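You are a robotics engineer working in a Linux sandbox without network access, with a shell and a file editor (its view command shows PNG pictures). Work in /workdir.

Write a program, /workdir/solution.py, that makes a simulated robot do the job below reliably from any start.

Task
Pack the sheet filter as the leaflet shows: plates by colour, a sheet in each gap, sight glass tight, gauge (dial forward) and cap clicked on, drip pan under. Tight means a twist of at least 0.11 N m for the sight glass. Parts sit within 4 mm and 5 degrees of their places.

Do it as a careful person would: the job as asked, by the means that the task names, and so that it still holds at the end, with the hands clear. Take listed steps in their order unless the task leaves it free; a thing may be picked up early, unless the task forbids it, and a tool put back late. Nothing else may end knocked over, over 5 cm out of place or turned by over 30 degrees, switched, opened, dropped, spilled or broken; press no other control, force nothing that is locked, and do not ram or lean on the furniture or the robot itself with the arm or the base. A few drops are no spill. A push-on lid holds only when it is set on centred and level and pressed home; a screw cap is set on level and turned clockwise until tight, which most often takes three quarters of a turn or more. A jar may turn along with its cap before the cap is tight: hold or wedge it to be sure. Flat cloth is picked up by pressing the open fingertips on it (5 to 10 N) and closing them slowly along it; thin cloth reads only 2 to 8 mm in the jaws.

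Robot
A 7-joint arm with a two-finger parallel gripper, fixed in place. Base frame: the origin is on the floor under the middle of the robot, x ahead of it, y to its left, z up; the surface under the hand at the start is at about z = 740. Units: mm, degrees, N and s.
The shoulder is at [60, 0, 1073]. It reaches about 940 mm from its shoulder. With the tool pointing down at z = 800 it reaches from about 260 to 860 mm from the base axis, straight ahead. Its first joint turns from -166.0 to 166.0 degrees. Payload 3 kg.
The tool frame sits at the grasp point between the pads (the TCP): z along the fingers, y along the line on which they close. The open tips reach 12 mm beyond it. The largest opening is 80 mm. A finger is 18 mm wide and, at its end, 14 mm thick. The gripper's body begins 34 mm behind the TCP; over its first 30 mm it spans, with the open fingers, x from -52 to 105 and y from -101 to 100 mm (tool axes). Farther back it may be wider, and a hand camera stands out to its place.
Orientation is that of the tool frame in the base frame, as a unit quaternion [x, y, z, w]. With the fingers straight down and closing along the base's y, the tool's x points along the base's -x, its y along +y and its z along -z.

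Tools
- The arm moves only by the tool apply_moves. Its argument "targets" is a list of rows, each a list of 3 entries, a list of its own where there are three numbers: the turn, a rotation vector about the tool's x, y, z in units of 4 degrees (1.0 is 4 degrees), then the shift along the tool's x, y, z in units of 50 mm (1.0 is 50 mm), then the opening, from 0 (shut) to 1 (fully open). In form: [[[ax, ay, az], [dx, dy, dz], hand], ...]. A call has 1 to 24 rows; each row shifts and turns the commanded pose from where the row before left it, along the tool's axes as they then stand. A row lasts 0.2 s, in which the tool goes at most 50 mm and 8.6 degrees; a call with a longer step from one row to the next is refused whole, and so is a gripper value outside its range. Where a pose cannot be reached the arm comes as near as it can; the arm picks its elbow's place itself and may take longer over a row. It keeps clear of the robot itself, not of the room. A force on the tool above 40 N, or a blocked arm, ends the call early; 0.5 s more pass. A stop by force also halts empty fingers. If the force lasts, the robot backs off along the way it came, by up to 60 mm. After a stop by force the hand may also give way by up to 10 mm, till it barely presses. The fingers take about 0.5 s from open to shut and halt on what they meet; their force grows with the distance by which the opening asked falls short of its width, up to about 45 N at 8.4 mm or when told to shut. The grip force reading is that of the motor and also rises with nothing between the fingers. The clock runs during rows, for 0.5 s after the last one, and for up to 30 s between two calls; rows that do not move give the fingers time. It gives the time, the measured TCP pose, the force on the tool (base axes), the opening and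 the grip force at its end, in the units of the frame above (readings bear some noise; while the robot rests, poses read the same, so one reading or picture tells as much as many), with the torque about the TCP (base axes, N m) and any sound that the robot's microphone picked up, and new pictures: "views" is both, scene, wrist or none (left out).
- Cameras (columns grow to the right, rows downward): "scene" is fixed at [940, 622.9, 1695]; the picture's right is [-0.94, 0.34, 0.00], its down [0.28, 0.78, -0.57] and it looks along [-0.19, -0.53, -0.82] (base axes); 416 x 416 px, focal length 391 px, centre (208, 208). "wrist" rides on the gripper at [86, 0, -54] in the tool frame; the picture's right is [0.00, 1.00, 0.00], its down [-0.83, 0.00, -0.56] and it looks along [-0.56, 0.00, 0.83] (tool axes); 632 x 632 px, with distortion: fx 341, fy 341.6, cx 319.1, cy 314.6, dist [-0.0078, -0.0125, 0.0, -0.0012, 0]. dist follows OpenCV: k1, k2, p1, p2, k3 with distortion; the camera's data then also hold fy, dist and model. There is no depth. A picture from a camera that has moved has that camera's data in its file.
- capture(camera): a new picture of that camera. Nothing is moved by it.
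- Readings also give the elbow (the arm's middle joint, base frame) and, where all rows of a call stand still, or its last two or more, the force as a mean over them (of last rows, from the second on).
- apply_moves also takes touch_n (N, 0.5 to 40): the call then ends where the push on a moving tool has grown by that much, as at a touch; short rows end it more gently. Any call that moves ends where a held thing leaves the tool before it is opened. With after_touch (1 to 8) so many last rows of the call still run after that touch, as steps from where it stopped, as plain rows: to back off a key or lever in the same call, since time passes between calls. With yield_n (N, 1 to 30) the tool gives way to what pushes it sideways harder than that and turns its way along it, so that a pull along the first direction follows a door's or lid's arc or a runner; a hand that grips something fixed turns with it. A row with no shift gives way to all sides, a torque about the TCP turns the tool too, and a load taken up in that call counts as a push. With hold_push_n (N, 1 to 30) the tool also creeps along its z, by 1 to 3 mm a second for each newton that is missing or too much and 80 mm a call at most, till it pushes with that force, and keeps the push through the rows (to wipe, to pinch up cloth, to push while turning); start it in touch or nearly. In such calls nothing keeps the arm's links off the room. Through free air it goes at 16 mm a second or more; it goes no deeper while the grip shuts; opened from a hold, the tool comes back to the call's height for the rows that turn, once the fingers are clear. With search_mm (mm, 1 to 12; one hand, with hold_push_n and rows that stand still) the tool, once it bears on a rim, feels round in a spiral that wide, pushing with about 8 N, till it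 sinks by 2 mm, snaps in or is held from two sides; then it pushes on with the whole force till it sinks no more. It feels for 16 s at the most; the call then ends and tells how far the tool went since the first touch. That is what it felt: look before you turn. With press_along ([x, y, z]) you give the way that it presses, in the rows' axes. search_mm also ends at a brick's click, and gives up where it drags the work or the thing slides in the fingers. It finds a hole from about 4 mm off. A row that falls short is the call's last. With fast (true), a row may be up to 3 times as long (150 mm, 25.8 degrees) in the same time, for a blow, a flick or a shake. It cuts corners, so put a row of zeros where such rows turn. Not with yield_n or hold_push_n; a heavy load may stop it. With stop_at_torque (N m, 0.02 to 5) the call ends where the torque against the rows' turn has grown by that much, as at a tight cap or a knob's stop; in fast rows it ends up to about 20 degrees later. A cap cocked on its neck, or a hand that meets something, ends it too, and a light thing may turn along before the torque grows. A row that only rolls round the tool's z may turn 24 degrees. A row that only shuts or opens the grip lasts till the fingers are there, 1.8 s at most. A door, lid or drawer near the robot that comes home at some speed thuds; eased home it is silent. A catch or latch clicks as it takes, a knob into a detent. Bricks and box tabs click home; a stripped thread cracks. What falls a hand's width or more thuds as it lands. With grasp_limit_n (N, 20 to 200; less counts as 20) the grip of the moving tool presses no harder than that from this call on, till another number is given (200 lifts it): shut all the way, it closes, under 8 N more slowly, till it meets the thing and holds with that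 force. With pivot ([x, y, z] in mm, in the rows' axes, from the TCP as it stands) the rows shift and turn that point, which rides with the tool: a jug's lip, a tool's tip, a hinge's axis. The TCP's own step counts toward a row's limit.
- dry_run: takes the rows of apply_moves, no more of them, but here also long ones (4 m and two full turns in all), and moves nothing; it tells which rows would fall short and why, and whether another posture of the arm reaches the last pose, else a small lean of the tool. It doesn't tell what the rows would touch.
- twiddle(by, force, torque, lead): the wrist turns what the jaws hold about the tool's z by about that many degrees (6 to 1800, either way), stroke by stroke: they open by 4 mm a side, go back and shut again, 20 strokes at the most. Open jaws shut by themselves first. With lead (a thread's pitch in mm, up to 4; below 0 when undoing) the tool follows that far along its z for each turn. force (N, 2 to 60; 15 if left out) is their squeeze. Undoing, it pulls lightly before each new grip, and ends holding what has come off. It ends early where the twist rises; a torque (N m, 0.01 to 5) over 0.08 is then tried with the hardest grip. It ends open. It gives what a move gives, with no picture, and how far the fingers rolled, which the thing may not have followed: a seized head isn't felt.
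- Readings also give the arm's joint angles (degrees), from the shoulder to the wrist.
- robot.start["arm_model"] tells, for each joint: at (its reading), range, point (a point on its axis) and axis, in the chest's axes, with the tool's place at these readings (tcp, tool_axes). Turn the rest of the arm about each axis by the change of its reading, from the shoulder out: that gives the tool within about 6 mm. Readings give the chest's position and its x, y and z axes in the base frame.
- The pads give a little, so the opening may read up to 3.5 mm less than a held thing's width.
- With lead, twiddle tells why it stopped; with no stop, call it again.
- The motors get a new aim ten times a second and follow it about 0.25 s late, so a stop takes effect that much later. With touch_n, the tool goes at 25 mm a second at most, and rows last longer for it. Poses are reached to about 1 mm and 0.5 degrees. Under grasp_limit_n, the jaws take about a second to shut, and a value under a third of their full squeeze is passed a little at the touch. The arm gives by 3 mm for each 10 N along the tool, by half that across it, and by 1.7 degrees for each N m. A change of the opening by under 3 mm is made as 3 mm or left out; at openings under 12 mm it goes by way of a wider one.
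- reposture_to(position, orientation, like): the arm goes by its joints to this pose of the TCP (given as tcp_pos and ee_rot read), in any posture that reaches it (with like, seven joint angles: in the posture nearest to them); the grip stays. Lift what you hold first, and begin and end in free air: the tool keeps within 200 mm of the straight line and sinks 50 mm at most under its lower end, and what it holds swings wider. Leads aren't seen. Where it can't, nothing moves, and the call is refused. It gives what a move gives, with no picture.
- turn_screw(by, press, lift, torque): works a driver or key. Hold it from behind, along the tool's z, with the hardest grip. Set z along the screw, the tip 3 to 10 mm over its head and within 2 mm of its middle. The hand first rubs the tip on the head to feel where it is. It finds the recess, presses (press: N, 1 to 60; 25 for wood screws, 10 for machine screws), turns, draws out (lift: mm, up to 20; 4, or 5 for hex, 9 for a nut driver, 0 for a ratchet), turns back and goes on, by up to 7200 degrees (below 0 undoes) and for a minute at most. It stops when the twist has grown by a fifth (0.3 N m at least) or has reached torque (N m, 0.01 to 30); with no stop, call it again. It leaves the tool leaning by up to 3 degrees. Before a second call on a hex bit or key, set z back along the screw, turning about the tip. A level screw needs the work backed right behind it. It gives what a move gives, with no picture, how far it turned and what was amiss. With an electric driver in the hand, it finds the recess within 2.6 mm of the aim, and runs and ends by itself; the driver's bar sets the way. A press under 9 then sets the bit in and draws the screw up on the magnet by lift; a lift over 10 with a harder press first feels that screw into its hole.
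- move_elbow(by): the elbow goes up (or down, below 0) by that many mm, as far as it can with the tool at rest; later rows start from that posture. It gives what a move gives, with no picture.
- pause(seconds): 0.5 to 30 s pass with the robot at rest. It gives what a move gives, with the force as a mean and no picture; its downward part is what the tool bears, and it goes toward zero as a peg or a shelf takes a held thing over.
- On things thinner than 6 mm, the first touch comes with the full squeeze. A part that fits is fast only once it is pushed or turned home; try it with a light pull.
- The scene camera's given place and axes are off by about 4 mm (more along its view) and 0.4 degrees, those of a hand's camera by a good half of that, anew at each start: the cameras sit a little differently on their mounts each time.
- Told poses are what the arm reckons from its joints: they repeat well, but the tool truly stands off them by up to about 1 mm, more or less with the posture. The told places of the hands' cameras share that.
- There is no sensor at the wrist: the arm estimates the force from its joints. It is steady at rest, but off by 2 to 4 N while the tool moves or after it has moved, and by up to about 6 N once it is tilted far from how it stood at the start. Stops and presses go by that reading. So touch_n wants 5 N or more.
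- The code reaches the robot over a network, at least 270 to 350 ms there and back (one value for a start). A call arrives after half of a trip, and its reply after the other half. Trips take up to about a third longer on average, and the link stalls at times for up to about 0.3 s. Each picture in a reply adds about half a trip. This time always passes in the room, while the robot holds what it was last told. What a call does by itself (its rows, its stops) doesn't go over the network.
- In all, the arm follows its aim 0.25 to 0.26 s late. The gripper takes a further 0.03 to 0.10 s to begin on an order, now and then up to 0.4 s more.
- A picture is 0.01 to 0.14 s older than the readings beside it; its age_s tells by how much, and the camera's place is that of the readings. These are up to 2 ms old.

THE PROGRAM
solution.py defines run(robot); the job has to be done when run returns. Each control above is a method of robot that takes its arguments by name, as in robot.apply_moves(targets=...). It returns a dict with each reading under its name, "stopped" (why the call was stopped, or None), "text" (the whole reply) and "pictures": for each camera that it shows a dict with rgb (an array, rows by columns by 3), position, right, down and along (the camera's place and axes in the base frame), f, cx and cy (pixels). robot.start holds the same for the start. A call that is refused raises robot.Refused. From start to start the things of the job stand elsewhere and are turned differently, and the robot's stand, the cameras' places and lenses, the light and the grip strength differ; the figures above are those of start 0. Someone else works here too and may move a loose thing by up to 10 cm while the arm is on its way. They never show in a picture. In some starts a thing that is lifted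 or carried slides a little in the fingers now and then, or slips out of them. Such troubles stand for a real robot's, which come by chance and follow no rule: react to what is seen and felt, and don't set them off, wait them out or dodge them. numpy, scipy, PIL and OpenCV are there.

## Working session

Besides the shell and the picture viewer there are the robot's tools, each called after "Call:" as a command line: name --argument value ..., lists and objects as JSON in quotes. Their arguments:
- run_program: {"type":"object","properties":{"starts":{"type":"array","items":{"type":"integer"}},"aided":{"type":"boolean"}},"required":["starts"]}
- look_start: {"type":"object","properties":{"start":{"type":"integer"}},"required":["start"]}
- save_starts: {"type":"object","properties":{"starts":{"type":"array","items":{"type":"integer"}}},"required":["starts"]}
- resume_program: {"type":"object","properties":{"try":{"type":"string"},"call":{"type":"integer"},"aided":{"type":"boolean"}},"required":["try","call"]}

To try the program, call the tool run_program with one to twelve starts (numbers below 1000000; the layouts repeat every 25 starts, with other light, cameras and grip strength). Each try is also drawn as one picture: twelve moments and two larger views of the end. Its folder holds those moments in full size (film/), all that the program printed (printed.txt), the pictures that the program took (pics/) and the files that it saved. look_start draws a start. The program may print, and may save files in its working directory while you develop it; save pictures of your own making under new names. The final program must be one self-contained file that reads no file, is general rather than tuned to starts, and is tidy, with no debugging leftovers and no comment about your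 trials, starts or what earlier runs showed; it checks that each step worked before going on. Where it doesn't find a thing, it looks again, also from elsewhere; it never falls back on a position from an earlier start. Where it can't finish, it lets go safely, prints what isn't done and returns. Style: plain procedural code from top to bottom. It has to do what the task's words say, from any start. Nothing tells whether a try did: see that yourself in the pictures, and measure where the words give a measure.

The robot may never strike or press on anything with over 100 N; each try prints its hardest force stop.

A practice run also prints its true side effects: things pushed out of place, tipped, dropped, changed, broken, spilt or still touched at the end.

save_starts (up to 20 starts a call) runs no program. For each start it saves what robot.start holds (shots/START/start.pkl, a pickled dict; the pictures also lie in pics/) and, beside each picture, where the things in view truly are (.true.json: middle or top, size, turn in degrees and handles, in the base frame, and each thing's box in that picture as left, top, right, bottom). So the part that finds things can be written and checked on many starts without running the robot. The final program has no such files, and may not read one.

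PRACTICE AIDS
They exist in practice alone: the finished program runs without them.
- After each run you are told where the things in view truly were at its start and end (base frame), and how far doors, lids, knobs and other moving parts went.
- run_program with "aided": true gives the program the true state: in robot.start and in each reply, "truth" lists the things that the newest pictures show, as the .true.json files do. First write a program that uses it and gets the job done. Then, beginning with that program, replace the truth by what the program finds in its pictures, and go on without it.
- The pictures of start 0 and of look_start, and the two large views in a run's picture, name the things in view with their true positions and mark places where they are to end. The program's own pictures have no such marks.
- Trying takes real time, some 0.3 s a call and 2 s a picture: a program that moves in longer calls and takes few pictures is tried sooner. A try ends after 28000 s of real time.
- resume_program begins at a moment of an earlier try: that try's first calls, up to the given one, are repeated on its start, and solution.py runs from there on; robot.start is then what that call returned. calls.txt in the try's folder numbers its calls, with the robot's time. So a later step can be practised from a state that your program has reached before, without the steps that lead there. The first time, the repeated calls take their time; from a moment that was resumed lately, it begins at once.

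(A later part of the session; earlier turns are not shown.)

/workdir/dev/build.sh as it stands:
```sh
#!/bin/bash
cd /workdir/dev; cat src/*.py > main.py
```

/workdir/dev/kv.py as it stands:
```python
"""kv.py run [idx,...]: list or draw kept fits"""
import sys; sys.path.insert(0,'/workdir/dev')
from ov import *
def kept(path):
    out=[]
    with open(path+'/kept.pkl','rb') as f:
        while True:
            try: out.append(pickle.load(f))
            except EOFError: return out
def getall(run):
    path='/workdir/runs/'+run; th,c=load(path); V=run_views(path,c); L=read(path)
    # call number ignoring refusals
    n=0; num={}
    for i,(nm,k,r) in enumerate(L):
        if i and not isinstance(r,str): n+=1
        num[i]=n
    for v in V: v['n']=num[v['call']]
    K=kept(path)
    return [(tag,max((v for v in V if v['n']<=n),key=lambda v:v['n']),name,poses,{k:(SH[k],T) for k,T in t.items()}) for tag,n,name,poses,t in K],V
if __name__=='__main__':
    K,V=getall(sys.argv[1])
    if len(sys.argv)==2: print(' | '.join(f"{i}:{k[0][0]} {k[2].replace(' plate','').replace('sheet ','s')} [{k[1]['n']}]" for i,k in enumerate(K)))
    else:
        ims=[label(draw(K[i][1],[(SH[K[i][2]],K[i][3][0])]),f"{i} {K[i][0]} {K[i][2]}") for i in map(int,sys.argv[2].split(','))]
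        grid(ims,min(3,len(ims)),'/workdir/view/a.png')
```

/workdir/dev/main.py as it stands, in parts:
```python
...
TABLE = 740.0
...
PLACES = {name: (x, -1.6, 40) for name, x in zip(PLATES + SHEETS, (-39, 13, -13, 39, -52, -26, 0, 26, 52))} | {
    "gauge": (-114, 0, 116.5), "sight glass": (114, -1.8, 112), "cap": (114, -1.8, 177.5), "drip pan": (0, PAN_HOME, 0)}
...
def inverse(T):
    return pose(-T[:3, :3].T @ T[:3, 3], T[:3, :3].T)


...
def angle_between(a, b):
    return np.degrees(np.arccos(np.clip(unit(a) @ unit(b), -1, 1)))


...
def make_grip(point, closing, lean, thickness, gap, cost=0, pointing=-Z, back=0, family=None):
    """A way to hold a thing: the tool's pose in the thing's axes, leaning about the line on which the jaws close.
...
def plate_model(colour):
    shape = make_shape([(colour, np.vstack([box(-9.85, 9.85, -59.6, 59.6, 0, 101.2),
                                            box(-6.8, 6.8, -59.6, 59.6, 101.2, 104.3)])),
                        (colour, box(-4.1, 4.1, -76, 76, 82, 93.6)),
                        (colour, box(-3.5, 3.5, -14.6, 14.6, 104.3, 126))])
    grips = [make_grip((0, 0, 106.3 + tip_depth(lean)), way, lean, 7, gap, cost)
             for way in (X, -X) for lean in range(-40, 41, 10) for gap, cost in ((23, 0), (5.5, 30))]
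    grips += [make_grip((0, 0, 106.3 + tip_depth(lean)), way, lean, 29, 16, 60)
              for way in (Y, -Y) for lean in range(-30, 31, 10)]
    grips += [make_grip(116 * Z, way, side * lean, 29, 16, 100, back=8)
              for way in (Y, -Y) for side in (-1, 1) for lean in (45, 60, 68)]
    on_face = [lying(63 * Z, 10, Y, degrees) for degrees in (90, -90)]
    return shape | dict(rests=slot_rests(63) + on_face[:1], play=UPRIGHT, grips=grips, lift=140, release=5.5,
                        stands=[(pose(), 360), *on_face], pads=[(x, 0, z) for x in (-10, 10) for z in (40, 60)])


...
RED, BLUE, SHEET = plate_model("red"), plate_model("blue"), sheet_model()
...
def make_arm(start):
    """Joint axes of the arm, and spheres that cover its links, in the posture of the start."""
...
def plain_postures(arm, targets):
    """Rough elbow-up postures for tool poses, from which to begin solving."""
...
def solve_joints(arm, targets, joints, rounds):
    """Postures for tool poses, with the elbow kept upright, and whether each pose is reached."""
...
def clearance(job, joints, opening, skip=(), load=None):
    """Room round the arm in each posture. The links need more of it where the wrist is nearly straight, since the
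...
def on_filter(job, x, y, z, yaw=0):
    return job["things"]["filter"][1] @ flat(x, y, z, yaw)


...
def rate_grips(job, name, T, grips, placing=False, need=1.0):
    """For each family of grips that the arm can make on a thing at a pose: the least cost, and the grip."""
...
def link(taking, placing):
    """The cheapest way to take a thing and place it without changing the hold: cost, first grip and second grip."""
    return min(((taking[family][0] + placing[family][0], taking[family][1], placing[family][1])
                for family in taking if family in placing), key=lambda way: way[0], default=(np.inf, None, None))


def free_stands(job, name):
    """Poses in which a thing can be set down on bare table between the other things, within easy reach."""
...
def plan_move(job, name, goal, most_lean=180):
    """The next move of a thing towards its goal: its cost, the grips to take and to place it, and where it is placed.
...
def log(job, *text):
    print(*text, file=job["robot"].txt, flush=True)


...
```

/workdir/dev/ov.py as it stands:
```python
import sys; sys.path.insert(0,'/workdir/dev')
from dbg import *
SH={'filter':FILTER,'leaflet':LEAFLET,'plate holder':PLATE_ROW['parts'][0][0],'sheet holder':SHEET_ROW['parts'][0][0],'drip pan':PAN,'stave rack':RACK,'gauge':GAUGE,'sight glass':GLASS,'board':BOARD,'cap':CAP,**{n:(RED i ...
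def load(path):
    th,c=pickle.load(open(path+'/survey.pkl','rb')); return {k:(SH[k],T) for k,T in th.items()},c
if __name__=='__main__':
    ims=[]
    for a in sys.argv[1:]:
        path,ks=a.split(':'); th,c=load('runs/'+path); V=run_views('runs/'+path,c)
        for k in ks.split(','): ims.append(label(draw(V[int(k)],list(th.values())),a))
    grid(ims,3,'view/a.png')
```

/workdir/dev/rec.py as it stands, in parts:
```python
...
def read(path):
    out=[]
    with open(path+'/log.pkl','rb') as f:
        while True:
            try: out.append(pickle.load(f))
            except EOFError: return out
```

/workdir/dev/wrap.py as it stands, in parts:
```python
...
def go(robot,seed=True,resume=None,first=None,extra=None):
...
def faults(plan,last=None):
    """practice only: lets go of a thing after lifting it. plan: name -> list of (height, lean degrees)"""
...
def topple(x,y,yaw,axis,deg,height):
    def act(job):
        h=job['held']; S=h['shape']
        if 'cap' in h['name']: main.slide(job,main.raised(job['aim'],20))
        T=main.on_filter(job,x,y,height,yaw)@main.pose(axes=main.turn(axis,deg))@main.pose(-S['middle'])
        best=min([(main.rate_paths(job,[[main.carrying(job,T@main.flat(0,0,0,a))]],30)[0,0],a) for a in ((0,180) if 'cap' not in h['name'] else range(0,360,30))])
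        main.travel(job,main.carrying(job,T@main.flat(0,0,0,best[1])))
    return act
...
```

View /workdir/runs/054_start1151/film.png

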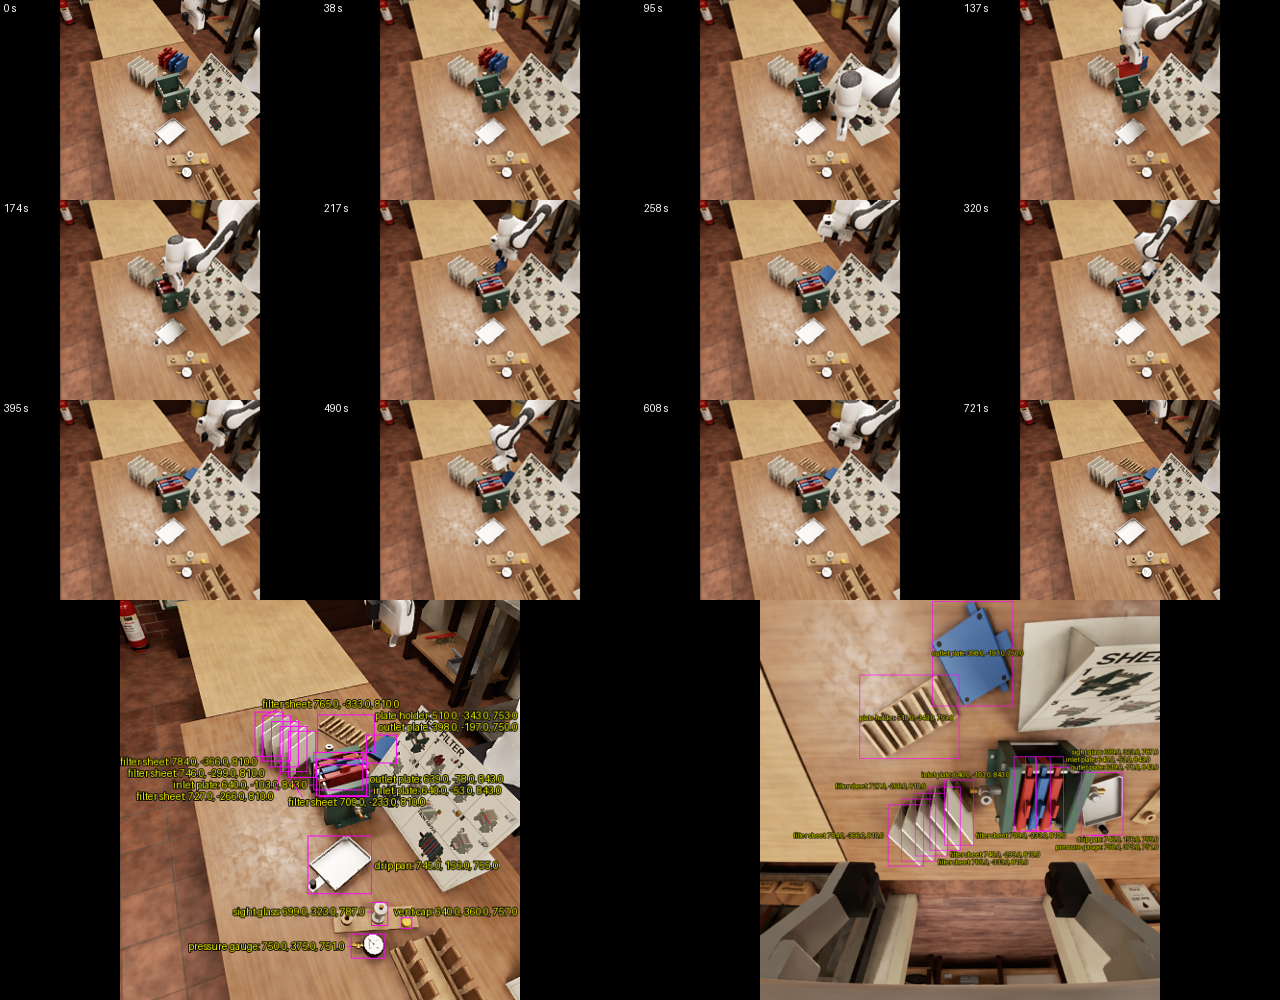

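```bash
cd /workdir; cat /tmp/f11.py; python3 dev/kv.py 054_start1151 | tr '|' '\n' | tail -30 | tr '\n' '|'; cat dev/src/c_arm.py
```

```text
import sys; sys.path.insert(0,'/workdir/dev')
import time
from main import *
import ov,kv,pickle,main
from rec import read
np.set_printoptions(suppress=True,precision=0,linewidth=200)
main.log=lambda job,*t:print(*t)
path='/workdir/runs/051_start1097'
K=kv.kept(path); L=[x[2] for x in read(path) if not isinstance(x[2],str)]; start=L[0]
k=[k for k in K if k[1]<=216][-1]; th=dict(k[4]); th[k[2]]=k[3][0]
job=dict(arm=make_arm(start),things={k:(ov.SH[k],T) for k,T in th.items()},homes={},floor=TABLE,held=None,hindered=[],left=['drip pan'],reply=L[216])
tool=tool_pose(job); T=job['things'].pop('drip pan')[1]
job['held']=dict(shape=PAN,pose=inverse(tool)@T); job['reply']=L[217]
goal=carrying(job,on_filter(job,0,PAN_ENTRY,0),45)
j,ok=solve_joints(job['arm'],goal[None],plain_postures(job['arm'],goal[None]),30)
for f in (lambda job,r:r, tightened):
    main.tightened=f; t=time.time(); r=plan_route(job,j[0]); print(time.time()-t); print(tool_poses(job['arm'],np.array([L[217]['joint angles']]+r))[:,:3,3])
k=K[-1]; th=dict(k[4]); th[k[2]]=k[3][0]
job=dict(arm=make_arm(start),things={k:(ov.SH[k],T) for k,T in th.items()},homes={},floor=TABLE,held=None,hindered=[],left=['drip pan'],reply=L[216])
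T=th['drip pan']; G=pad_grips(job,'drip pan'); tools=T@np.array([g['pose'] for g in G])
j,ok=solve_joints(job['arm'],tools,plain_postures(job['arm'],tools),30); print(len(G),ok.sum(),len(plan_drags(job,'drip pan')))
r=clearance(job,j[ok],6,('drip pan',)); print(r.round(1),[ (G[i]['lean'],G[i]['pose'][:3,3].round().tolist()) for i in np.flatnonzero(ok)[:10]])
G=[make_grip((x, y, 4.5 + tip_depth(lean)), way, lean, 3, 19) for x in (-50.4,50.4) for y in (72,78) for way in (X,-X) for lean in (-55,-50,-45,-38,38,45,50,55)]
print([(c.round(),g['lean'],g['pose'][:3,3].round().tolist()) for c,g in rate_grips(job,'drip pan',T,G).values()])
 2:c first red [48] | 3:c second red [51] | 4:h second red [58] | 5:c second red [65] | 6:c first blue [68] | 7:h first blue [75] | 8:c first blue [82] | 9:c second blue [85] | 10:c second blue [100] | 11:c second blue [108] | 12:c second blue [122] | 13:c second blue [130] | 14:c second blue [145] | 15:c second blue [162] | 16:c second blue [178] | 17:c second blue [194] | 18:c second blue [210] | 19:c second blue [226] | 20:c second blue [241] | 21:c second blue [257] | 22:c second blue [274] | 23:c second blue [283] | 24:c second blue [291] | 25:c second blue [300] | 26:c second blue [308] | 27:c second blue [317] | 28:c second blue [326] | 29:c second blue [334] | 30:c second blue [342] | 31:c second blue [351]|
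# ---------------------------------------------------------------- the arm's model

def make_arm(start):
    """Joint axes of the arm, and spheres that cover its links, in the posture of the start."""
    told, chest = start["arm_model"], pose(start["chest position"], np.array(start["chest axes"]).T)
    point, axis = carry(chest, told["point"]), unit(np.array(told["axis"]) @ chest[:3, :3].T)
    spheres = [(2, point[2] - d * axis[2], 75) for d in (20, 100, 180)]
    spheres += [(3, point[3] + s * axis[3], 68) for s in (-45, 45)]
    spheres += [(4, point[4] - d * axis[4] + s * axis[5], r)
                for d, s, r in ((340, 0, 68), (275, 0, 67), (205, 12, 66), (145, 48, 57), (95, 72, 50), (45, 84, 49),
                                (0, 85, 52), (0, 40, 53), (0, -10, 53))]
    link, centre, radius = map(np.array, zip(*spheres))
    return dict(at=np.array(told["at"]), limits=np.array(told["range"]), point=point, axis=axis,
                cross=np.cross(axis[:, None], -np.eye(3)), link=link, centre=centre, radius=radius,
                tool=chest @ pose(told["tcp"], Rotation.from_matrix(np.array(told["tool_axes"]).T).as_matrix()))


def hand_spheres(opening):
    """Rows of x, y, z and radius that cover the hand, in the tool frame."""
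    rows = [(0, y, -53, 20) for y in np.linspace(-83, 83, 11)]
    rows += [(0, y, -80, 31) for y in np.linspace(-70, 70, 5)]
    rows += [(x, y, z, 16) for x in (-12, 12) for y in (-88, 88) for z in (-70, -98)]
    rows += [(0, 0, z, 47) for z in (-135, -165, -195, -225)] + [(0, -68, -128, 28), (0, 88, -108, 14)]
    rows += [(-45, y, z, 8) for y in (-10, 10) for z in (-48, -60, -72)]
    rows += [(92, y, -62, 17) for y in (-4, 4)] + [(65, 0, -74, 10), (45, 0, -82, 10)]
    for side in (-1, 1):
        rows += [(x, side * (opening / 2 + y), z, 2) for x in (-7, 7) for y in (2, 7, 12) for z in (10, 2, -7)]
        rows += [(x, side * (opening / 2 + y), z, 6) for x in (-5, 5) for y, z in ((15, -16), (20, -27))]
    return np.array(rows, float)


def link_poses(arm, joints):
    """How each link has moved since the start, for postures of shape (n, 7)."""
    angle = np.radians(joints - arm["at"])[..., None, None]
    axes = np.eye(3) + np.sin(angle) * arm["cross"] + (1 - np.cos(angle)) * (arm["cross"] @ arm["cross"])
    links = np.zeros(joints.shape + (4, 4))
    links[..., :3, :3], links[..., 3, 3] = axes, 1
    links[..., :3, 3] = arm["point"] - (axes @ arm["point"][..., None])[..., 0]
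    for i in range(1, 7):
        links[:, i] = links[:, i - 1] @ links[:, i]
    return links


def tool_poses(arm, joints):
    return link_poses(arm, joints)[:, 6] @ arm["tool"]


def plain_postures(arm, targets):
    """Rough elbow-up postures for tool poses, from which to begin solving."""
    wrist = targets[:, :3, 3] - 200 * targets[:, :3, 2] - arm["point"][0]
    bearing = np.degrees(np.arctan2(wrist[:, 1], wrist[:, 0]))
    x, z = targets[:, :3, 0], targets[:, :3, 2]
    level = x - (z - Z) * (x[:, 2:] / (z[:, 2:] - 1.001))
    roll = bearing + 180 - np.degrees(np.arctan2(level[:, 1], level[:, 0]))
    middle = arm["limits"][6].mean()
    joints = np.tile([0.0, 15, 0, 100, 0, 65, 0], (len(targets), 1))
    joints[:, 0], joints[:, 6] = bearing, (roll - middle + 180) % 360 - 180 + middle
    return joints


def solve_joints(arm, targets, joints, rounds):
    """Postures for tool poses, with the elbow kept upright, and whether each pose is reached."""
    low, high = arm["limits"].T + [[7], [-7]]
    low[3] = 36
    for k in range(rounds + 1):
        links = link_poses(arm, joints)
        tool = links[:, 6] @ arm["tool"]
        shift = targets[:, :3, 3] - tool[:, :3, 3]
        twist = np.cross(tool[:, :3, :3], targets[:, :3, :3], axis=1).sum(2) / 2
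        if k == rounds:
            aligned = np.abs(tool - targets)[:, :3, :3].max((1, 2)) < 0.01
            return joints, aligned & (np.linalg.norm(shift, axis=1) < 1)
        axis = (links[..., :3, :3] @ arm["axis"][..., None])[..., 0]
        point = (links[..., :3, :3] @ arm["point"][..., None])[..., 0] + links[..., :3, 3]
        rates = np.concatenate([np.cross(axis, tool[:, None, :3, 3] - point) / 300, axis], 2)
        pull = np.zeros_like(joints)
        pull[:, 2] = -np.radians(joints[:, 2]) * (0.5 if k < rounds - 8 else 0)
        missing = np.hstack([shift / 300, twist])[..., None] - rates.mT @ pull[..., None]
        step = pull + (rates @ np.linalg.solve(rates.mT @ rates + 3e-4 * np.eye(6), missing))[..., 0]
        step *= np.minimum(1, 0.4 / (np.abs(step).max(1, keepdims=True) + 1e-9))
        joints = np.clip(joints + np.degrees(step), low, high)


def distance_to(things, points):
    """For each point, a lower bound of its distance from the things (exact enough up to 120 mm)."""
    nearest = np.full(len(points), 120.0)
    for shape, T in things:
        local = carry(inverse(T), points)
        near = np.flatnonzero(np.linalg.norm(local - shape["middle"], axis=1) < shape["radius"] + 120)
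        local = local[near]
        for (_, corners), faces in zip(shape["solids"], shape["faces"]):
            outside = np.maximum(np.maximum(corners.min(0) - local, local - corners.max(0)), 0)
            rough = np.linalg.norm(outside, axis=1)
            close = np.flatnonzero(rough < nearest[near])
            exact = (local[close] @ faces[:, :3].T + faces[:, 3]).max(1)
            nearest[near[close]] = np.minimum(nearest[near[close]],
                                              np.where(rough[close] > 0, np.maximum(rough[close], exact), exact))
    return nearest


def clearance(job, joints, opening, skip=(), load=None):
    """Room round the arm in each posture. The links need more of it where the wrist is nearly straight, since the
    arm may then turn them as it likes."""
    arm, hand = job["arm"], hand_spheres(opening)
    hand[:, 3] += np.where(hand[:, 3] > 6, 2, 0)
    if load is not None:
        hand = np.vstack([hand, np.c_[load, np.zeros(len(load))]])
    links = link_poses(arm, joints)
    tool, own = links[:, 6] @ arm["tool"], links[:, arm["link"]]
    centres = np.concatenate([(own[..., :3, :3] @ arm["centre"][..., None])[..., 0] + own[..., :3, 3],
                              hand[:, :3] @ tool[:, :3, :3].mT + tool[:, None, :3, 3]], 1)
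    things = [thing for name, thing in job["things"].items() if name not in skip]
    room = np.minimum(distance_to(things, centres.reshape(-1, 3)).reshape(centres.shape[:2]),
                      centres[..., 2] - job["floor"])
    doubt = 2 * np.maximum(0, 14 - np.abs(joints[:, 5:6]))
    return (room - np.c_[arm["radius"] + doubt, np.tile(hand[:, 3], (len(joints), 1))]).min(1)


def rate_paths(job, paths, opening, skip=(), need=1.0, load=None):
    """The cost of following each list of tool poses up to each of its poses; infinite where it can't be done."""
    arm, paths = job["arm"], np.asarray(paths)
    cost, alive, joints = np.full(paths.shape[:2], np.inf), np.arange(len(paths)), plain_postures(arm, paths[:, 0])
    for k in range(paths.shape[1]):
        joints, reached = solve_joints(arm, paths[alive, k], joints, 14 if k else 30)
        alive, joints = alive[reached], joints[reached]
        room = clearance(job, joints, opening, skip, load) - need
        alive, joints, room = alive[room > 0], joints[room > 0], room[room > 0]
        to_limit = np.minimum(joints - arm["limits"][:, 0], arm["limits"][:, 1] - joints).min(1)
        strain = (np.maximum(0, 25 - to_limit) * 2 + np.maximum(0, 60 - joints[:, 3]) * 1.5
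                  + np.maximum(0, 20 - np.abs(joints[:, 5])) * 3 + np.abs(joints[:, 4]) * 0.1)
        cost[alive, k] = strain + 40 / (1 + room / 3)
    return np.maximum.accumulate(cost, 1)
```

```bash
cd /workdir; cat > /tmp/f12.py <<'EOF'
import sys; sys.path.insert(0,'/workdir/dev')
import time
from main import *
import ov,kv,pickle,main
from rec import read
np.set_printoptions(suppress=True,precision=0,linewidth=200)
main.log=lambda job,*t:print(*t)
path='/workdir/runs/054_start1151'
K=kv.kept(path); L=[x[2] for x in read(path) if not isinstance(x[2],str)]; start=L[0]
name='second blue plate'
base=list(BLUE['grips'])
extra=[make_grip(116 * Z, way, side * lean, 29, 16, 100, back=8) for way in (Y, -Y) for side in (-1, 1) for lean in (80,95,110,125)]
for i in (11,13,14,15,31):
    k=K[i]; th=dict(k[4]); th[k[2]]=k[3][0]
    job=dict(arm=make_arm(start),things={k:(ov.SH[k],T) for k,T in th.items()},homes={},floor=TABLE,held=None,hindered=[],left=list(PLACES)[3:],reply=L[k[1]])
    job['things'][name][0]['grips']=base+extra
    t=time.time(); c,take,place,target=plan_move(job,name,on_filter(job,*PLACES[name]),40)
    print(i,c,take and take['lean'],(inverse(on_filter(job,0,0,0))@target)[:3,3],time.time()-t)
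EOF
python3 /tmp/f12.py; grep -v "^  \[" runs/034_start1006/log.txt | sed -n '/FAULT/,$p' | cut -c1-150 | head -30
```

```text
plan second blue plate: direct inf best inf of 1 here 0 there 33
11 inf None [39. -2. 40.] 0.07276368141174316
plan second blue plate: direct inf best inf of 1 here 0 there 33
13 inf None [39. -2. 40.] 0.07358551025390625
plan second blue plate: direct inf best inf of 1 here 0 there 33
14 inf None [39. -2. 40.] 0.07370305061340332
plan second blue plate: direct inf best inf of 1 here 0 there 33
15 inf None [39. -2. 40.] 0.0728144645690918
plan second blue plate: direct inf best inf of 1 here 0 there 33
31 inf None [39. -2. 40.] 0.0740349292755127
FAULT first red plate 140
took first red plate lean 0 drop 0 o30
TROUBLE the first red plate slipped out of the fingers
confirm2 first red plate moved [4.  3.3] colour 0.14 0.07 [ 117.5 -166.8  178.9] yaw 1.9 tilt 31.9
first red plate 0.82 [ 111.3 -162.7    4.5] yaw -101.3 tilt 90.0
off 287.9 169.6
plan first red plate: direct inf best inf of 1 here 0 there 44
room: drag ['first red plate'] [-40.  -0.   0.] lean 0
confirm2 first red plate moved [5.7 4.1] colour 0.97 0.93 [  71.3 -161.7    8.3] yaw 167.6 tilt 89.2
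off 259.8 89.6
plan first red plate: direct inf best 265 of 17 here 1 there 44
confirm1 first red plate moved [0.7 0.1] colour 0.78 0.53 [  71.3 -161.     9.9] yaw -12.5 tilt 89.2
took first red plate lean 60 drop 0 o45
in hand first red plate 0.84 [-1.   0.5  2.1] [-0.3  0.8 -0.1]
set down left 0.0 over -0.1
confirm2 first red plate moved [1.2 0.2] colour 0.91 0.88 [-304.4    3.6    0.5] yaw 0.0 tilt 0.1
off 268.4 0.1
plan first red plate: direct 33 best 33 of 1 here 42 there 44
confirm1 first red plate moved [0. 0.] colour 0.94 0.83 [-304.4    3.6    0.5] yaw 0.0 tilt 0.1
took first red plate lean 0 drop 0 o30
in hand first red plate 0.93 [0.3 0.6 0.8] [ 0.1 -0.2  0.2]
set down left 0.0 over -0.5
confirm1 first red plate moved [0.2 0.2] colour 0.99 0.86 [-38.6  -2.1  39.4] yaw 0.0 tilt 0.2
off 0.8 0.2
TROUBLE again: practice ends
plan first red plate: direct 60 best 60 of 1 here 49 there 44
confirm1 first red plate moved [0.5 0. ] colour 0.99 0.89 [-38.5  -1.7  40. ] yaw 0.0 tilt 0.0
took first red plate lean 0 drop 0 o30
in hand first red plate 0.86 [-0.3  0.7  0.7] [ 0.3 -0.1  0.1]
set down left 1.2 over -0.3
```

```bash
cd /workdir; cat >> /tmp/f12.py <<'EOF'
    T=job['things'][name][1]; G=[g for g in base+extra if g['lean']>=45]
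    tools=T@np.array([g['pose'] for g in G]); tilt=np.degrees(np.arccos(-tools[:,2,2]))
    j,ok=solve_joints(job['arm'],tools,plain_postures(job['arm'],tools),30)
    print('   T',(inverse(on_filter(job,0,0,0))@T).round(2).tolist())
    for g,t,jj,o in zip(G,tilt,j,ok):
        if t<70: print('   ',g['lean'],round(t),o,clearance(job,jj[None],45,(name,)).round(),clearance(job,jj[None],45,(name,'leaflet')).round(),clearance(job,jj[None],45,(name,'plate holder')).round(),end=';')
    print()
EOF
python3 /tmp/f12.py | cut -c1-900
```

```text
plan second blue plate: direct inf best inf of 1 here 0 there 33
11 inf None [39. -2. 40.] 0.07796144485473633
   T [[0.23, 0.47, 0.85, -198.78], [0.13, -0.88, 0.45, 168.07], [0.96, 0.0, -0.27, 36.98], [0.0, 0.0, 0.0, 1.0]]
    45 60 False [-40.] [-40.] [-40.];    60 45 False [-16.] [-16.] [-16.];    68 37 False [-12.] [-12.] [-12.];    45 60 True [-15.] [-15.] [-15.];    60 45 True [-26.] [-2.] [-26.];    68 37 True [-36.] [-2.] [-36.];    80 25 False [-17.] [-5.] [-17.];    95 10 True [-33.] [1.] [-33.];    110 5 True [-56.] [1.] [-56.];    125 20 True [-21.] [-0.] [-21.];    80 25 True [-23.] [-1.] [-23.];    95 10 True [-33.] [1.] [-33.];    110 5 True [-56.] [1.] [-56.];    125 20 True [-21.] [-4.] [-21.];
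plan second blue plate: direct inf best inf of 1 here 0 there 33
13 inf None [39. -2. 40.] 0.07988572120666504
   T [[0.01, 0.47, 0.88, -187.81], [0.01, -0.88, 0.47, 176.85], [1.0, 0.0, -0.01, 10.97], [0.0, 0.0, 0.0, 1.0]]
    45 46 False [-17.] [-15.] [-17.];    60 31 False [-11.] [-5.] [-11.];    68 23 False [-17.] [-1.] [-17.];    45 46 True [-20.] [1.] [-20.];    60 31 True [-35.] [2.] [-35.];    68 23 True [-20.] [3.] [-20.];    80 11 True [-39.] [5.] [-39.];    95 4 True [-59.] [5.] [-59.];    110 19 True [-37.] [4.] [-37.];    125 34 True [2.] [2.] [2.];    80 11 True [-39.] [5.] [-39.];    95 4 True [-59.] [5.] [-59.];    110 19 True [-37.] [2.] [-37.];    125 34 True [-16.] [-16.] [-3.];
plan second blue plate: direct inf best inf of 1 here 0 there 33
14 inf None [39. -2. 40.] 0.0792074203491211
   T [[0.01, -0.47, 0.88, -186.79], [-0.0, 0.88, 0.47, 210.23], [-1.0, -0.0, 0.0, 10.13], [0.0, 0.0, 0.0, 1.0]]
    45 45 True [2.] [2.] [2.];    60 30 True [-13.] [3.] [-13.];    68 22 True [3.] [4.] [3.];    45 45 False [-17.] [-14.] [-17.];    60 30 False [-4.] [-4.] [-4.];    68 22 False [1.] [1.] [1.];    80 10 True [-12.] [5.] [-12.];    95 5 True [-48.] [6.] [-48.];    110 20 True [-38.] [4.] [-38.];    125 35 True [-5.] [-4.] [-5.];    80 10 True [-12.] [5.] [-12.];    95 5 True [-48.] [6.] [-48.];    110 20 True [-38.] [4.] [-38.];    125 35 True [-5.] [3.] [-5.];
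plan second blue plate: direct inf best inf of 1 here 0 there 33
15 inf None [39. -2. 40.] 0.07907462120056152
   T [[0.01, -0.47, 0.88, -167.04], [-0.0, 0.88, 0.47, 175.53], [-1.0, -0.0, 0.01, 10.04], [0.0, 0.0, 0.0, 1.0]]
    45 45 True [-24.] [2.] [-24.];    60 30 True [-38.] [3.] [-38.];    68 22 True [-23.] [4.] [-23.];    45 45 False [-17.] [-14.] [-17.];    60 30 False [-19.] [-5.] [-19.];    68 22 False [-20.] [-1.] [-20.];    80 10 True [-43.] [5.] [-43.];    95 5 True [-60.] [6.] [-60.];    110 20 True [-39.] [4.] [-39.];    125 35 True [-4.] [-4.] [-4.];    80 10 True [-43.] [5.] [-43.];    95 5 True [-60.] [6.] [-60.];    110 20 True [-39.] [4.] [-39.];    125 35 True [-4.] [3.] [-4.];
plan second blue plate: direct inf best inf of 1 here 0 there 33
31 inf None [39. -2. 40.] 0.08049511909484863
   T [[0.01, -0.48, 0.88, -187.82], [-0.0, 0.88, 0.48, 210.0], [-1.0, -0.01, 0.0, 10.18], [0.0, 0.0, 0.0, 1.0]]
    45 45 True [2.] [2.] [2.];    60 30 True [-12.] [3.] [-12.];    68 22 True [4.] [4.] [4.];    45 45 False [-15.] [-14.] [-15.];    60 30 False [-3.] [-3.] [-3.];    68 22 False [1.] [1.] [1.];    80 10 True [-10.] [5.] [-10.];    95 5 True [-47.] [6.] [-47.];    110 20 True [-37.] [4.] [-37.];    125 35 True [-4.] [-4.] [-4.];    80 10 True [-10.] [5.] [-10.];    95 5 True [-47.] [6.] [-47.];    110 20 True [-36.] [4.] [-36.];    125 35 True [-4.] [3.] [-4.];
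```

```bash
cd /workdir; cat > /tmp/e3.py <<'EOF'
import sys; sys.path.insert(0,'/workdir/dev'); from ed import *
sub('''              for way in (Y, -Y) for side in (-1, 1) for lean in (45, 60, 68)]
''','''              for way in (Y, -Y) for side in (-1, 1) for lean in (45, 60, 68, 90, 120)]
    grips += [make_grip((0, y, 87.8), way, lean, 12, 16, 160, side * X, 8)
              for y in (-71.5, 71.5) for way in (Z, -Z) for side in (-1, 1) for lean in (-15, 0, 15)]
''')
EOF
python3 /tmp/e3.py; sh dev/build.sh; sed -i "s/^extra=.*/extra=[]/; /^    T=job/,\$d" /tmp/f12.py; python3 /tmp/f12.py; grep -n "\[1[0-3][0-9]\]\|^[a-zA-Z]" runs/054_start1151/log.txt | sed -n '/\[10[0-9]\]/,/\[131\]/p' | cut -c1-130 | head -50
```

```text
plan second blue plate: direct inf best inf of 1 here 0 there 33
11 inf None [39. -2. 40.] 0.0915837287902832
plan second blue plate: direct inf best inf of 193 here 2 there 33
13 inf None [39. -2. 40.] 9.233688116073608
plan second blue plate: direct inf best 556 of 201 here 1 there 33
14 556.3803531658854 15 [  37. -175.   10.] 9.227331399917603
plan second blue plate: direct inf best inf of 1 here 0 there 33
15 inf None [39. -2. 40.] 0.0885622501373291
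plan second blue plate: direct inf best 556 of 201 here 1 there 33
31 556.2806475735466 15 [  37. -175.   10.] 9.552689552307129
138:  [100] capture wrist
139:confirm2 second blue plate moved [1.5 2. ] colour 0.00 0.19 [-212.4  164.   250. ] yaw 29.6 tilt 1.1
140:  [101] 243.0 repos n0  [484.4, -282.6, 1303.1] F [1.0, 1.1, 0.5] w 79.8 0.2 q [-34, 6, 1, 74, 0, 115, 0]
141:  [102] capture wrist
142:second blue plate 0.81 [-197.6  168.5   37.8] yaw -150.8 tilt 108.7
143:  [103] 250.9 repos n0  [444.5, -184.9, 940.2] F [-0.2, 0.4, 0.1] w 79.8 0.2 q [-29, -8, 4, 150, 1, 38, 67]
144:  [104] capture wrist
145:  [105] 253.1 repos n0  [458.9, -193.0, 1009.4] F [-0.4, 0.4, -1.3] w 79.8 0.0 q [-29, -17, 3, 150, 1, 38, 67]
146:  [106] 257.9 repos n0  [443.7, -240.6, 1010.0] F [0.8, 0.8, -0.7] w 79.8 0.0 q [-30, -16, -3, 148, -1, 38, -92]
147:  [107] 259.3 repos n0  [430.6, -231.9, 939.9] F [0.8, 0.1, 0.7] w 79.8 0.0 q [-29, -7, -3, 148, -1, 38, -92]
148:  [108] capture wrist
149:confirm2 second blue plate moved [2.4 3.2] colour 0.96 0.83 [-198.8  168.1   35.8] yaw -151.3 tilt 105.4
150:off 282.7 163.4
151:plan second blue plate: direct inf best inf of 1 here 0 there 33
152:room: drag ['second blue plate'] [20. 35.  0.] lean 30
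153:  [109] 263.1 apply n2  [430.1, -232.0, 939.9] F [0.4, 0.0, 0.3] w 6.1 0.0 q [-29, -7, -3, 148, -1, 38, -92] mean force: [0.47
154:  [110] 266.7 repos n0  [468.9, -245.7, 834.3] F [0.9, 0.5, 1.0] w 6.1 0.0 q [-34, 26, 0, 119, 7, 65, 8]
155:  [111] 267.8 apply n1  [461.7, -238.6, 819.9] F [1.0, 0.5, 1.1] w 6.1 0.1 q [-33, 26, 0, 121, 8, 62, 8]
156:  [112] 269.8 apply n3 {'touch_n': 8} [451.5, -227.7, 794.0] F [1.6, 0.7, 0.9] w 6.1 0.1 q [-33, 28, 0, 124, 8, 58, 8]
157:  [113] 272.0 apply n6 {'hold_push_n': 8, 'press_along': [-0.4999999999995471, 2.99798332160015e-17, 0.8660254037847009]} [451
158:  [114] 274.9 apply n10 {'hold_push_n': 8, 'press_along': [-0.4999999999995471, 2.99798332160015e-17, 0.8660254037847009]} [41
159:  [115] 276.7 apply n5 {'hold_push_n': 1, 'press_along': [-0.4999999999995471, 2.99798332160015e-17, 0.8660254037847009]} [417
160:  [116] 277.8 apply n1  [417.1, -207.9, 781.1] F [1.1, 1.3, 0.6] w 6.1 0.1 q [-33, 25, 0, 132, 9, 53, 7]
161:  [117] 279.5 apply n4  [434.2, -225.7, 824.5] F [1.1, 0.7, 0.6] w 6.1 0.0 q [-33, 22, 0, 128, 8, 60, 7]
162:  [118] 281.3 apply n2  [434.3, -225.7, 824.3] F [1.2, 0.6, 0.6] w 80.0 0.0 q [-33, 22, 0, 128, 8, 60, 7] mean force: [1.13, 0
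163:  [119] 283.5 repos n0  [407.2, -189.3, 1007.6] F [0.1, -0.4, 0.5] w 80.0 0.1 q [-30, -17, -1, 145, 9, 61, 37]
164:  [120] capture wrist
165:  [121] 287.4 repos n0  [356.5, -205.3, 1002.0] F [0.4, 1.3, -0.5] w 80.0 0.1 q [-34, -28, 0, 158, -1, 50, -50]
166:  [122] capture wrist
167:confirm2 second blue plate moved [6.  3.6] colour 0.62 0.14 [-177.   197.1   36.6] yaw 20.4 tilt 104.3
168:  [123] 290.4 repos n0  [417.0, -195.4, 1009.6] F [1.0, 1.4, 0.4] w 80.0 0.1 q [-28, -11, -1, 138, 0, 68, 0]
169:  [124] capture wrist
170:second blue plate 0.72 [-188.2  176.9   10.5] yaw -142.8 tilt 91.2
171:  [125] 297.4 repos n0  [432.8, -196.1, 996.2] F [0.3, 0.5, -0.6] w 80.0 0.0 q [-31, -11, 0, 141, 9, 59, 37]
172:  [126] capture wrist
173:  [127] 299.3 repos n0  [435.8, -198.5, 1026.0] F [0.5, 0.7, 0.2] w 80.0 0.0 q [-31, -15, 0, 141, 9, 59, 37]
174:  [128] 303.4 repos n0  [427.9, -224.3, 961.2] F [0.8, 0.3, -0.2] w 80.0 0.0 q [-30, -12, -1, 151, -1, 36, -92]
175:  [129] 304.6 repos n0  [420.0, -219.7, 930.8] F [0.5, 0.0, -1.0] w 80.0 0.2 q [-30, -8, -2, 152, -1, 36, -92]
176:  [130] capture wrist
177:confirm2 second blue plate moved [0.5 0.7] colour 0.86 0.92 [-187.8  176.9   10.2] yaw -136.5 tilt 90.5
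178:off 284.8 160.6
179:plan second blue plate: direct inf best inf of 1 here 0 there 33
180:room: drag ['second blue plate'] [-0. 40.  0.] lean 30
181:  [131] 308.1 apply n2  [420.0, -219.7, 930.9] F [0.4, 0.1, 0.2] w 5.8 0.0 q [-30, -8, -2, 151, -1, 37, -92] mean force: [0.27
```

```bash
cd /workdir; cat > solution.py <<'EOF'
import sys; sys.path.insert(0,'/workdir/dev')
from wrap import *
import wrap, numpy as np, main
from main import *
def run(robot):
    s=int(os.getcwd().split('start')[-1]); rng=np.random.default_rng(s)
    if s==1151:
        faults({n:[(float(rng.uniform(70,110)),) for _ in range(2)][:1] for n in ('second blue plate',)},'second blue plate')
    else:
        faults({'first red plate':[(140,topple(110,-190,0,Y,40,110))]},'first red plate')
        PM=main.plan_move; state=dict(n=0)
        def plan_move(job,name,goal,most_lean=180):
            shape,T=job['things'][name]; G=shape['grips']
            if angle_between(T[:3,2],Z)>60 and state['n']<1:
                shape['grips']=[g for g in G if g['thickness']==12]
                here=rate_grips(job,name,T,shape['grips']); ways=[(*link(here,rate_grips(job,name,st,shape['grips'],need=2)),st) for st in free_stands(job,name)]
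                shape['grips']=G
                best=min(ways,key=lambda w:w[0]); log(job,'forced lug',best[0])
                if best[1]: state['n']+=1; return best
            return PM(job,name,goal,most_lean)
        main.plan_move=plan_move
    go(robot,seed=False)
EOF
```

```text
(no output)
```

Call:
run_program --starts '[1151,1156,1152]'

```text
start 1151: the program ran to its end; ended at 313 s after 140 calls; force stops 0; side effects: none; picture: runs/055_start1151/film.png
truly, at the start (base frame, mm): inlet plate middle [545.0, -409.0, 813.0], turned 118.0 degrees; outlet plate middle [499.0, -321.0, 813.0], turned 118.0 degrees; inlet plate middle [522.0, -365.0, 813.0], turned 118.0 degrees; outlet plate middle [475.0, -277.0, 813.0], turned 118.0 degrees; filter sheet middle [784.0, -366.0, 810.0], turned 120.0 degrees; filter sheet middle [765.0, -333.0, 810.0], turned 120.0 degrees; filter sheet middle [746.0, -299.0, 810.0], turned 120.0 degrees; filter sheet middle [727.0, -266.0, 810.0], turned 120.0 degrees; filter sheet middle [709.0, -233.0, 810.0], turned 120.0 degrees; drip pan middle [745.0, 156.0, 755.0], turned 112.0 degrees; pressure gauge middle [750.0, 375.0, 751.0], turned 69.0 degrees; sight glass middle [699.0, 323.0, 787.0], turned 74.0 degrees; vent cap middle [640.0, 360.0, 757.0], turned 171.0 degrees; plate holder middle [510.0, -343.0, 753.0], turned 118.0 degrees; leaflet middle [426.0, 101.0, 873.0], turned 94.0 degrees
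truly, at the end (base frame, mm): inlet plate middle [640.0, -103.0, 843.0], turned 90.0 degrees; outlet plate middle [639.0, -78.0, 843.0], turned 90.0 degrees; inlet plate middle [641.0, -51.0, 843.0], turned 90.0 degrees; outlet plate middle [640.0, -27.0, 843.0], turned 90.0 degrees; filter sheet middle [784.0, -366.0, 810.0], turned 120.0 degrees; filter sheet middle [765.0, -333.0, 810.0], turned 120.0 degrees; filter sheet middle [746.0, -299.0, 810.0], turned 120.0 degrees; filter sheet middle [727.0, -266.0, 810.0], turned 120.0 degrees; filter sheet middle [709.0, -233.0, 810.0], turned 120.0 degrees; drip pan middle [745.0, 156.0, 755.0], turned 112.0 degrees; pressure gauge middle [750.0, 375.0, 751.0], turned 69.0 degrees; sight glass middle [699.0, 323.0, 787.0], turned 74.0 degrees; vent cap middle [640.0, 360.0, 757.0], turned 171.0 degrees; plate holder middle [510.0, -343.0, 753.0], turned 118.0 degrees
Stopped: practice ends. Not done: second blue plate, sheet 1, sheet 2, sheet 3, sheet 4, sheet 5, gauge, sight glass, cap, drip pan.
228 s 274 MB

start 1156: the program ran to its end; ended at 362 s after 155 calls; force stops 0; side effects: none; picture: runs/055_start1156/film.png
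truly, at the start (base frame, mm): inlet plate middle [386.0, -264.0, 813.0], turned 97.0 degrees; outlet plate middle [373.0, -165.0, 813.0], turned 97.0 degrees; inlet plate middle [379.0, -214.0, 813.0], turned 97.0 degrees; outlet plate middle [367.0, -115.0, 813.0], turned 97.0 degrees; filter sheet middle [629.0, -160.0, 810.0], turned 63.0 degrees; filter sheet middle [646.0, -126.0, 810.0], turned 63.0 degrees; filter sheet middle [664.0, -92.0, 810.0], turned 63.0 degrees; filter sheet middle [681.0, -59.0, 810.0], turned 63.0 degrees; filter sheet middle [699.0, -25.0, 810.0], turned 63.0 degrees; drip pan middle [567.0, 295.0, 755.0], turned 118.0 degrees; pressure gauge middle [651.0, 458.0, 790.0], turned 98.0 degrees; sight glass middle [574.0, 447.0, 787.0], turned 98.0 degrees; vent cap middle [505.0, 437.0, 757.0], turned 98.0 degrees; plate holder middle [376.0, -190.0, 753.0], turned 97.0 degrees; sheet holder middle [664.0, -92.0, 757.0], turned 63.0 degrees
truly, at the end (base frame, mm): inlet plate middle [539.0, 47.0, 843.0], turned -90.0 degrees; outlet plate middle [373.0, -165.0, 813.0], turned 97.0 degrees; inlet plate middle [379.0, -214.0, 813.0], turned 97.0 degrees; outlet plate middle [367.0, -115.0, 813.0], turned 97.0 degrees; filter sheet middle [629.0, -160.0, 810.0], turned 63.0 degrees; filter sheet middle [646.0, -126.0, 810.0], turned 63.0 degrees; filter sheet middle [664.0, -92.0, 810.0], turned 63.0 degrees; filter sheet middle [681.0, -59.0, 810.0], turned 63.0 degrees; filter sheet middle [699.0, -25.0, 810.0], turned 63.0 degrees; drip pan middle [539.0, 304.0, 755.0], turned 114.0 degrees; pressure gauge middle [651.0, 458.0, 790.0], turned 98.0 degrees; sight glass middle [574.0, 447.0, 787.0], turned 98.0 degrees;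 vent cap middle [505.0, 437.0, 757.0], turned 98.0 degrees; plate holder middle [376.0, -190.0, 753.0], turned 97.0 degrees
Stopped: practice ends. Not done: first red plate, second red plate, first blue plate, second blue plate, sheet 1, sheet 2, sheet 3, sheet 4, sheet 5, gauge, sight glass, cap, drip pan.
263 s 272 MB

start 1152: the program ran to its end; ended at 398 s after 157 calls; force stops 0; side effects: none; picture: runs/055_start1152/film.png
truly, at the start (base frame, mm): inlet plate middle [793.0, 357.0, 813.0], turned -90.0 degrees; outlet plate middle [794.0, 257.0, 813.0], turned -90.0 degrees; inlet plate middle [793.0, 307.0, 813.0], turned -90.0 degrees; outlet plate middle [794.0, 207.0, 813.0], turned -90.0 degrees; filter sheet middle [496.0, 279.0, 810.0], turned -98.0 degrees; filter sheet middle [491.0, 242.0, 810.0], turned -98.0 degrees; filter sheet middle [486.0, 204.0, 810.0], turned -98.0 degrees; filter sheet middle [481.0, 166.0, 810.0], turned -98.0 degrees; filter sheet middle [476.0, 129.0, 810.0], turned -98.0 degrees; drip pan middle [636.0, -99.0, 755.0], turned -95.0 degrees; pressure gauge middle [607.0, -215.0, 790.0], turned -108.0 degrees; sight glass middle [701.0, -240.0, 764.0], turned -13.0 degrees; vent cap middle [747.0, -261.0, 757.0], turned -108.0 degrees
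truly, at the end (base frame, mm): inlet plate middle [661.0, 104.0, 843.0], turned 90.0 degrees; outlet plate middle [794.0, 257.0, 813.0], turned -90.0 degrees; inlet plate middle [793.0, 307.0, 813.0], turned -90.0 degrees; outlet plate middle [794.0, 207.0, 813.0], turned -90.0 degrees; filter sheet middle [496.0, 279.0, 810.0], turned -98.0 degrees; filter sheet middle [491.0, 242.0, 810.0], turned -98.0 degrees; filter sheet middle [486.0, 204.0, 810.0], turned -98.0 degrees; filter sheet middle [481.0, 166.0, 810.0], turned -98.0 degrees; filter sheet middle [476.0, 129.0, 810.0], turned -98.0 degrees; drip pan middle [636.0, -99.0, 755.0], turned -95.0 degrees; pressure gauge middle [607.0, -215.0, 790.0], turned -108.0 degrees; sight glass middle [701.0, -240.0, 764.0], turned -13.0 degrees; vent cap middle [747.0, -261.0, 757.0], turned -108.0 degrees
Stopped: practice ends. Not done: first red plate, second red plate, first blue plate, second blue plate, sheet 1, sheet 2, sheet 3, sheet 4, sheet 5, gauge, sight glass, cap, drip pan.
287 s 276 MB
```

```bash
cd /workdir; for s in 1151 1156 1152; do echo == $s; grep -v "^  \[" runs/055_start$s/log.txt | sed -n '/FAULT/,/practice ends/p' | cut -c1-150 | head -50; done
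```

```text
== 1151
FAULT second blue plate 100.07063690284488
took second blue plate lean 0 drop 0 o30
TROUBLE the second blue plate slipped out of the fingers
confirm2 second blue plate moved [4.8 0.5] colour 0.00 0.16 [-211.   163.9  254.7] yaw 28.1 tilt 0.6
second blue plate 0.72 [-212.8  161.4    8.6] yaw 27.8 tilt 0.5
confirm2 second blue plate moved [1.1 0.3] colour 0.84 0.92 [-212.1  161.8    9.3] yaw 27.9 tilt 0.3
off 301.2 27.9
plan second blue plate: direct 34 best 34 of 1 here 44 there 33
confirm1 second blue plate moved [0.4 0. ] colour 0.84 0.88 [-211.8  162.1    9.3] yaw 27.9 tilt 0.3
took second blue plate lean 0 drop 0 o30
in hand second blue plate 0.90 [ 0.2 -0.2  0. ] [-0.1 -0.2 -0.1]
set down left 0.0 over -0.5
confirm1 second blue plate moved [0.3 0.3] colour 0.93 0.86 [39.1 -1.6 39.5] yaw -0.0 tilt 0.2
off 0.6 0.2
TROUBLE again: practice ends
== 1156
FAULT first red plate 140
took first red plate lean 0 drop 0 o30
TROUBLE the first red plate slipped out of the fingers
confirm2 first red plate moved [4.9 5.7] colour 0.09 0.11 [  70.7 -193.7  198. ] yaw -6.9 tilt 39.3
first red plate 0.82 [  97.9 -185.7    9.3] yaw 22.0 tilt 89.4
confirm2 first red plate moved [1.  0.4] colour 0.86 0.88 [  97.8 -186.     8.4] yaw -5.5 tilt 89.2
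off 292.1 89.4
forced lug 191.36959972397995
confirm1 first red plate moved [0.9 0.1] colour 0.81 0.72 [  97.1 -186.6    9.9] yaw -5.5 tilt 89.2
took first red plate lean 0 drop 0 o28
in hand first red plate 0.52 [-0.3 -1.   2.4] [ 0.1 -0.1  0.1]
set down left 0.0 over 0.4
confirm2 first red plate moved [2.7 1.2] colour 1.00 0.91 [  69.1 -160.8    8.1] yaw 53.9 tilt 89.2
off 232.4 97.7
plan first red plate: direct inf best 281 of 101 here 6 there 44
confirm1 first red plate moved [3.8 0.1] colour 0.97 0.63 [  66.8 -163.8   10. ] yaw 53.8 tilt 89.2
took first red plate lean 68 drop 0 o45
TROUBLE the first red plate slipped out of the fingers
confirm2 first red plate moved [5.9 4.7] colour 0.63 0.09 [  66.5 -159.3   67.6] yaw 41.7 tilt 84.4
first red plate 0.88 [  70.  -161.1    8.4] yaw -120.1 tilt 89.4
confirm2 first red plate moved [0.5 0.2] colour 0.99 0.90 [  70.1 -161.5    8.1] yaw -118.0 tilt 89.2
off 234.1 98.2
plan first red plate: direct inf best 271 of 101 here 6 there 44
confirm1 first red plate moved [2.9 0.5] colour 1.00 0.65 [  69.  -164.1   10.1] yaw 61.5 tilt 89.2
took first red plate lean 68 drop 0 o45
in hand first red plate 0.82 [-4.8  0.1  4.1] [-0.1  7.8  0. ]
set down left 0.0 over -1.7
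confirm2 first red plate moved [2.  0.3] colour 0.92 0.87 [-306.5    4.6    0.9] yaw -0.2 tilt 0.2
off 270.6 0.2
plan first red plate: direct 33 best 33 of 1 here 44 there 44
confirm1 first red plate moved [0.2 0. ] colour 0.93 0.85 [-306.4    4.5    0.9] yaw -0.2 tilt 0.2
took first red plate lean 0 drop 0 o30
in hand first red plate 0.91 [-0.5  0.3  1.1] [ 0.  -0.1  0.1]
set down left 0.0 over -0.6
confirm1 first red plate moved [0.5 0.2] colour 0.99 0.87 [-38.9  -1.1  39.7] yaw -0.0 tilt 0.2
off 0.5 0.2
TROUBLE again: practice ends
== 1152
FAULT first red plate 140
took first red plate lean 10 drop 0 o30
TROUBLE the first red plate slipped out of the fingers
confirm2 first red plate moved [1.  2.9] colour 0.08 0.18 [  69.4 -190.6  201.5] yaw -3.5 tilt 40.5
first red plate 0.87 [  58.9 -220.6    9.2] yaw 18.7 tilt 89.7
confirm2 first red plate moved [0.9 0.5] colour 0.99 0.93 [  59.1 -220.7    8.4] yaw 46.9 tilt 89.5
off 287.6 89.5
forced lug 216.08959250451426
confirm1 first red plate moved [1.1 0.2] colour 0.85 0.57 [  58.8 -221.8   10.4] yaw 47.1 tilt 89.5
took first red plate lean 0 drop 0 o28
in hand first red plate 0.77 [ 0.3 -0.8  2.2] [-0.1  0.7  0.3]
set down left 0.0 over 0.2
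confirm2 first red plate moved [3.1 2.4] colour 0.70 0.77 [-217.6  -82.2   10.6] yaw -38.6 tilt 92.3
off 243.5 148.9
plan first red plate: direct inf best 499 of 213 here 6 there 48
confirm1 first red plate moved [3.3 1.9] colour 1.00 0.48 [-214.7  -80.5   14.1] yaw -36.7 tilt 92.3
took first red plate lean 0 drop 0 o28
in hand first red plate 0.65 [-0.9 -0.6  0. ] [ 0.  -0.1  0.3]
set down left 0.0 over 2.4
confirm2 first red plate moved [4.6 1.5] colour 0.69 0.84 [-242.6  -38.9    8. ] yaw 165.0 tilt 89.1
off 284.5 89.1
plan first red plate: direct inf best 252 of 109 here 13 there 48
confirm1 first red plate moved [0.8 0.2] colour 0.96 0.59 [-242.   -39.5   10.1] yaw -15.2 tilt 89.1
took first red plate lean 68 drop 0 o45
in hand first red plate 0.78 [-1.4  0.3  2.2] [-0.3  1.  -0.1]
set down left 0.0 over 0.4
confirm2 first red plate moved [0.7 0.3] colour 0.92 0.87 [ 235.6 -144.1   -0. ] yaw -0.1 tilt 0.2
off 311.8 0.2
plan first red plate: direct 33 best 33 of 1 here 50 there 48
confirm1 first red plate moved [0.2 0. ] colour 0.91 0.87 [ 2.355e+02 -1.441e+02  1.000e-01] yaw -0.1 tilt 0.2
took first red plate lean 0 drop 0 o30
in hand first red plate 0.85 [0.3 0.2 0.8] [ 0. -0. -0.]
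set down left 0.0 over -0.2
confirm1 first red plate moved [0.1 0.1] colour 0.99 0.82 [-38.9  -1.8  39.7] yaw 0.1 tilt 0.1
off 0.4 0.2
TROUBLE again: practice ends
```

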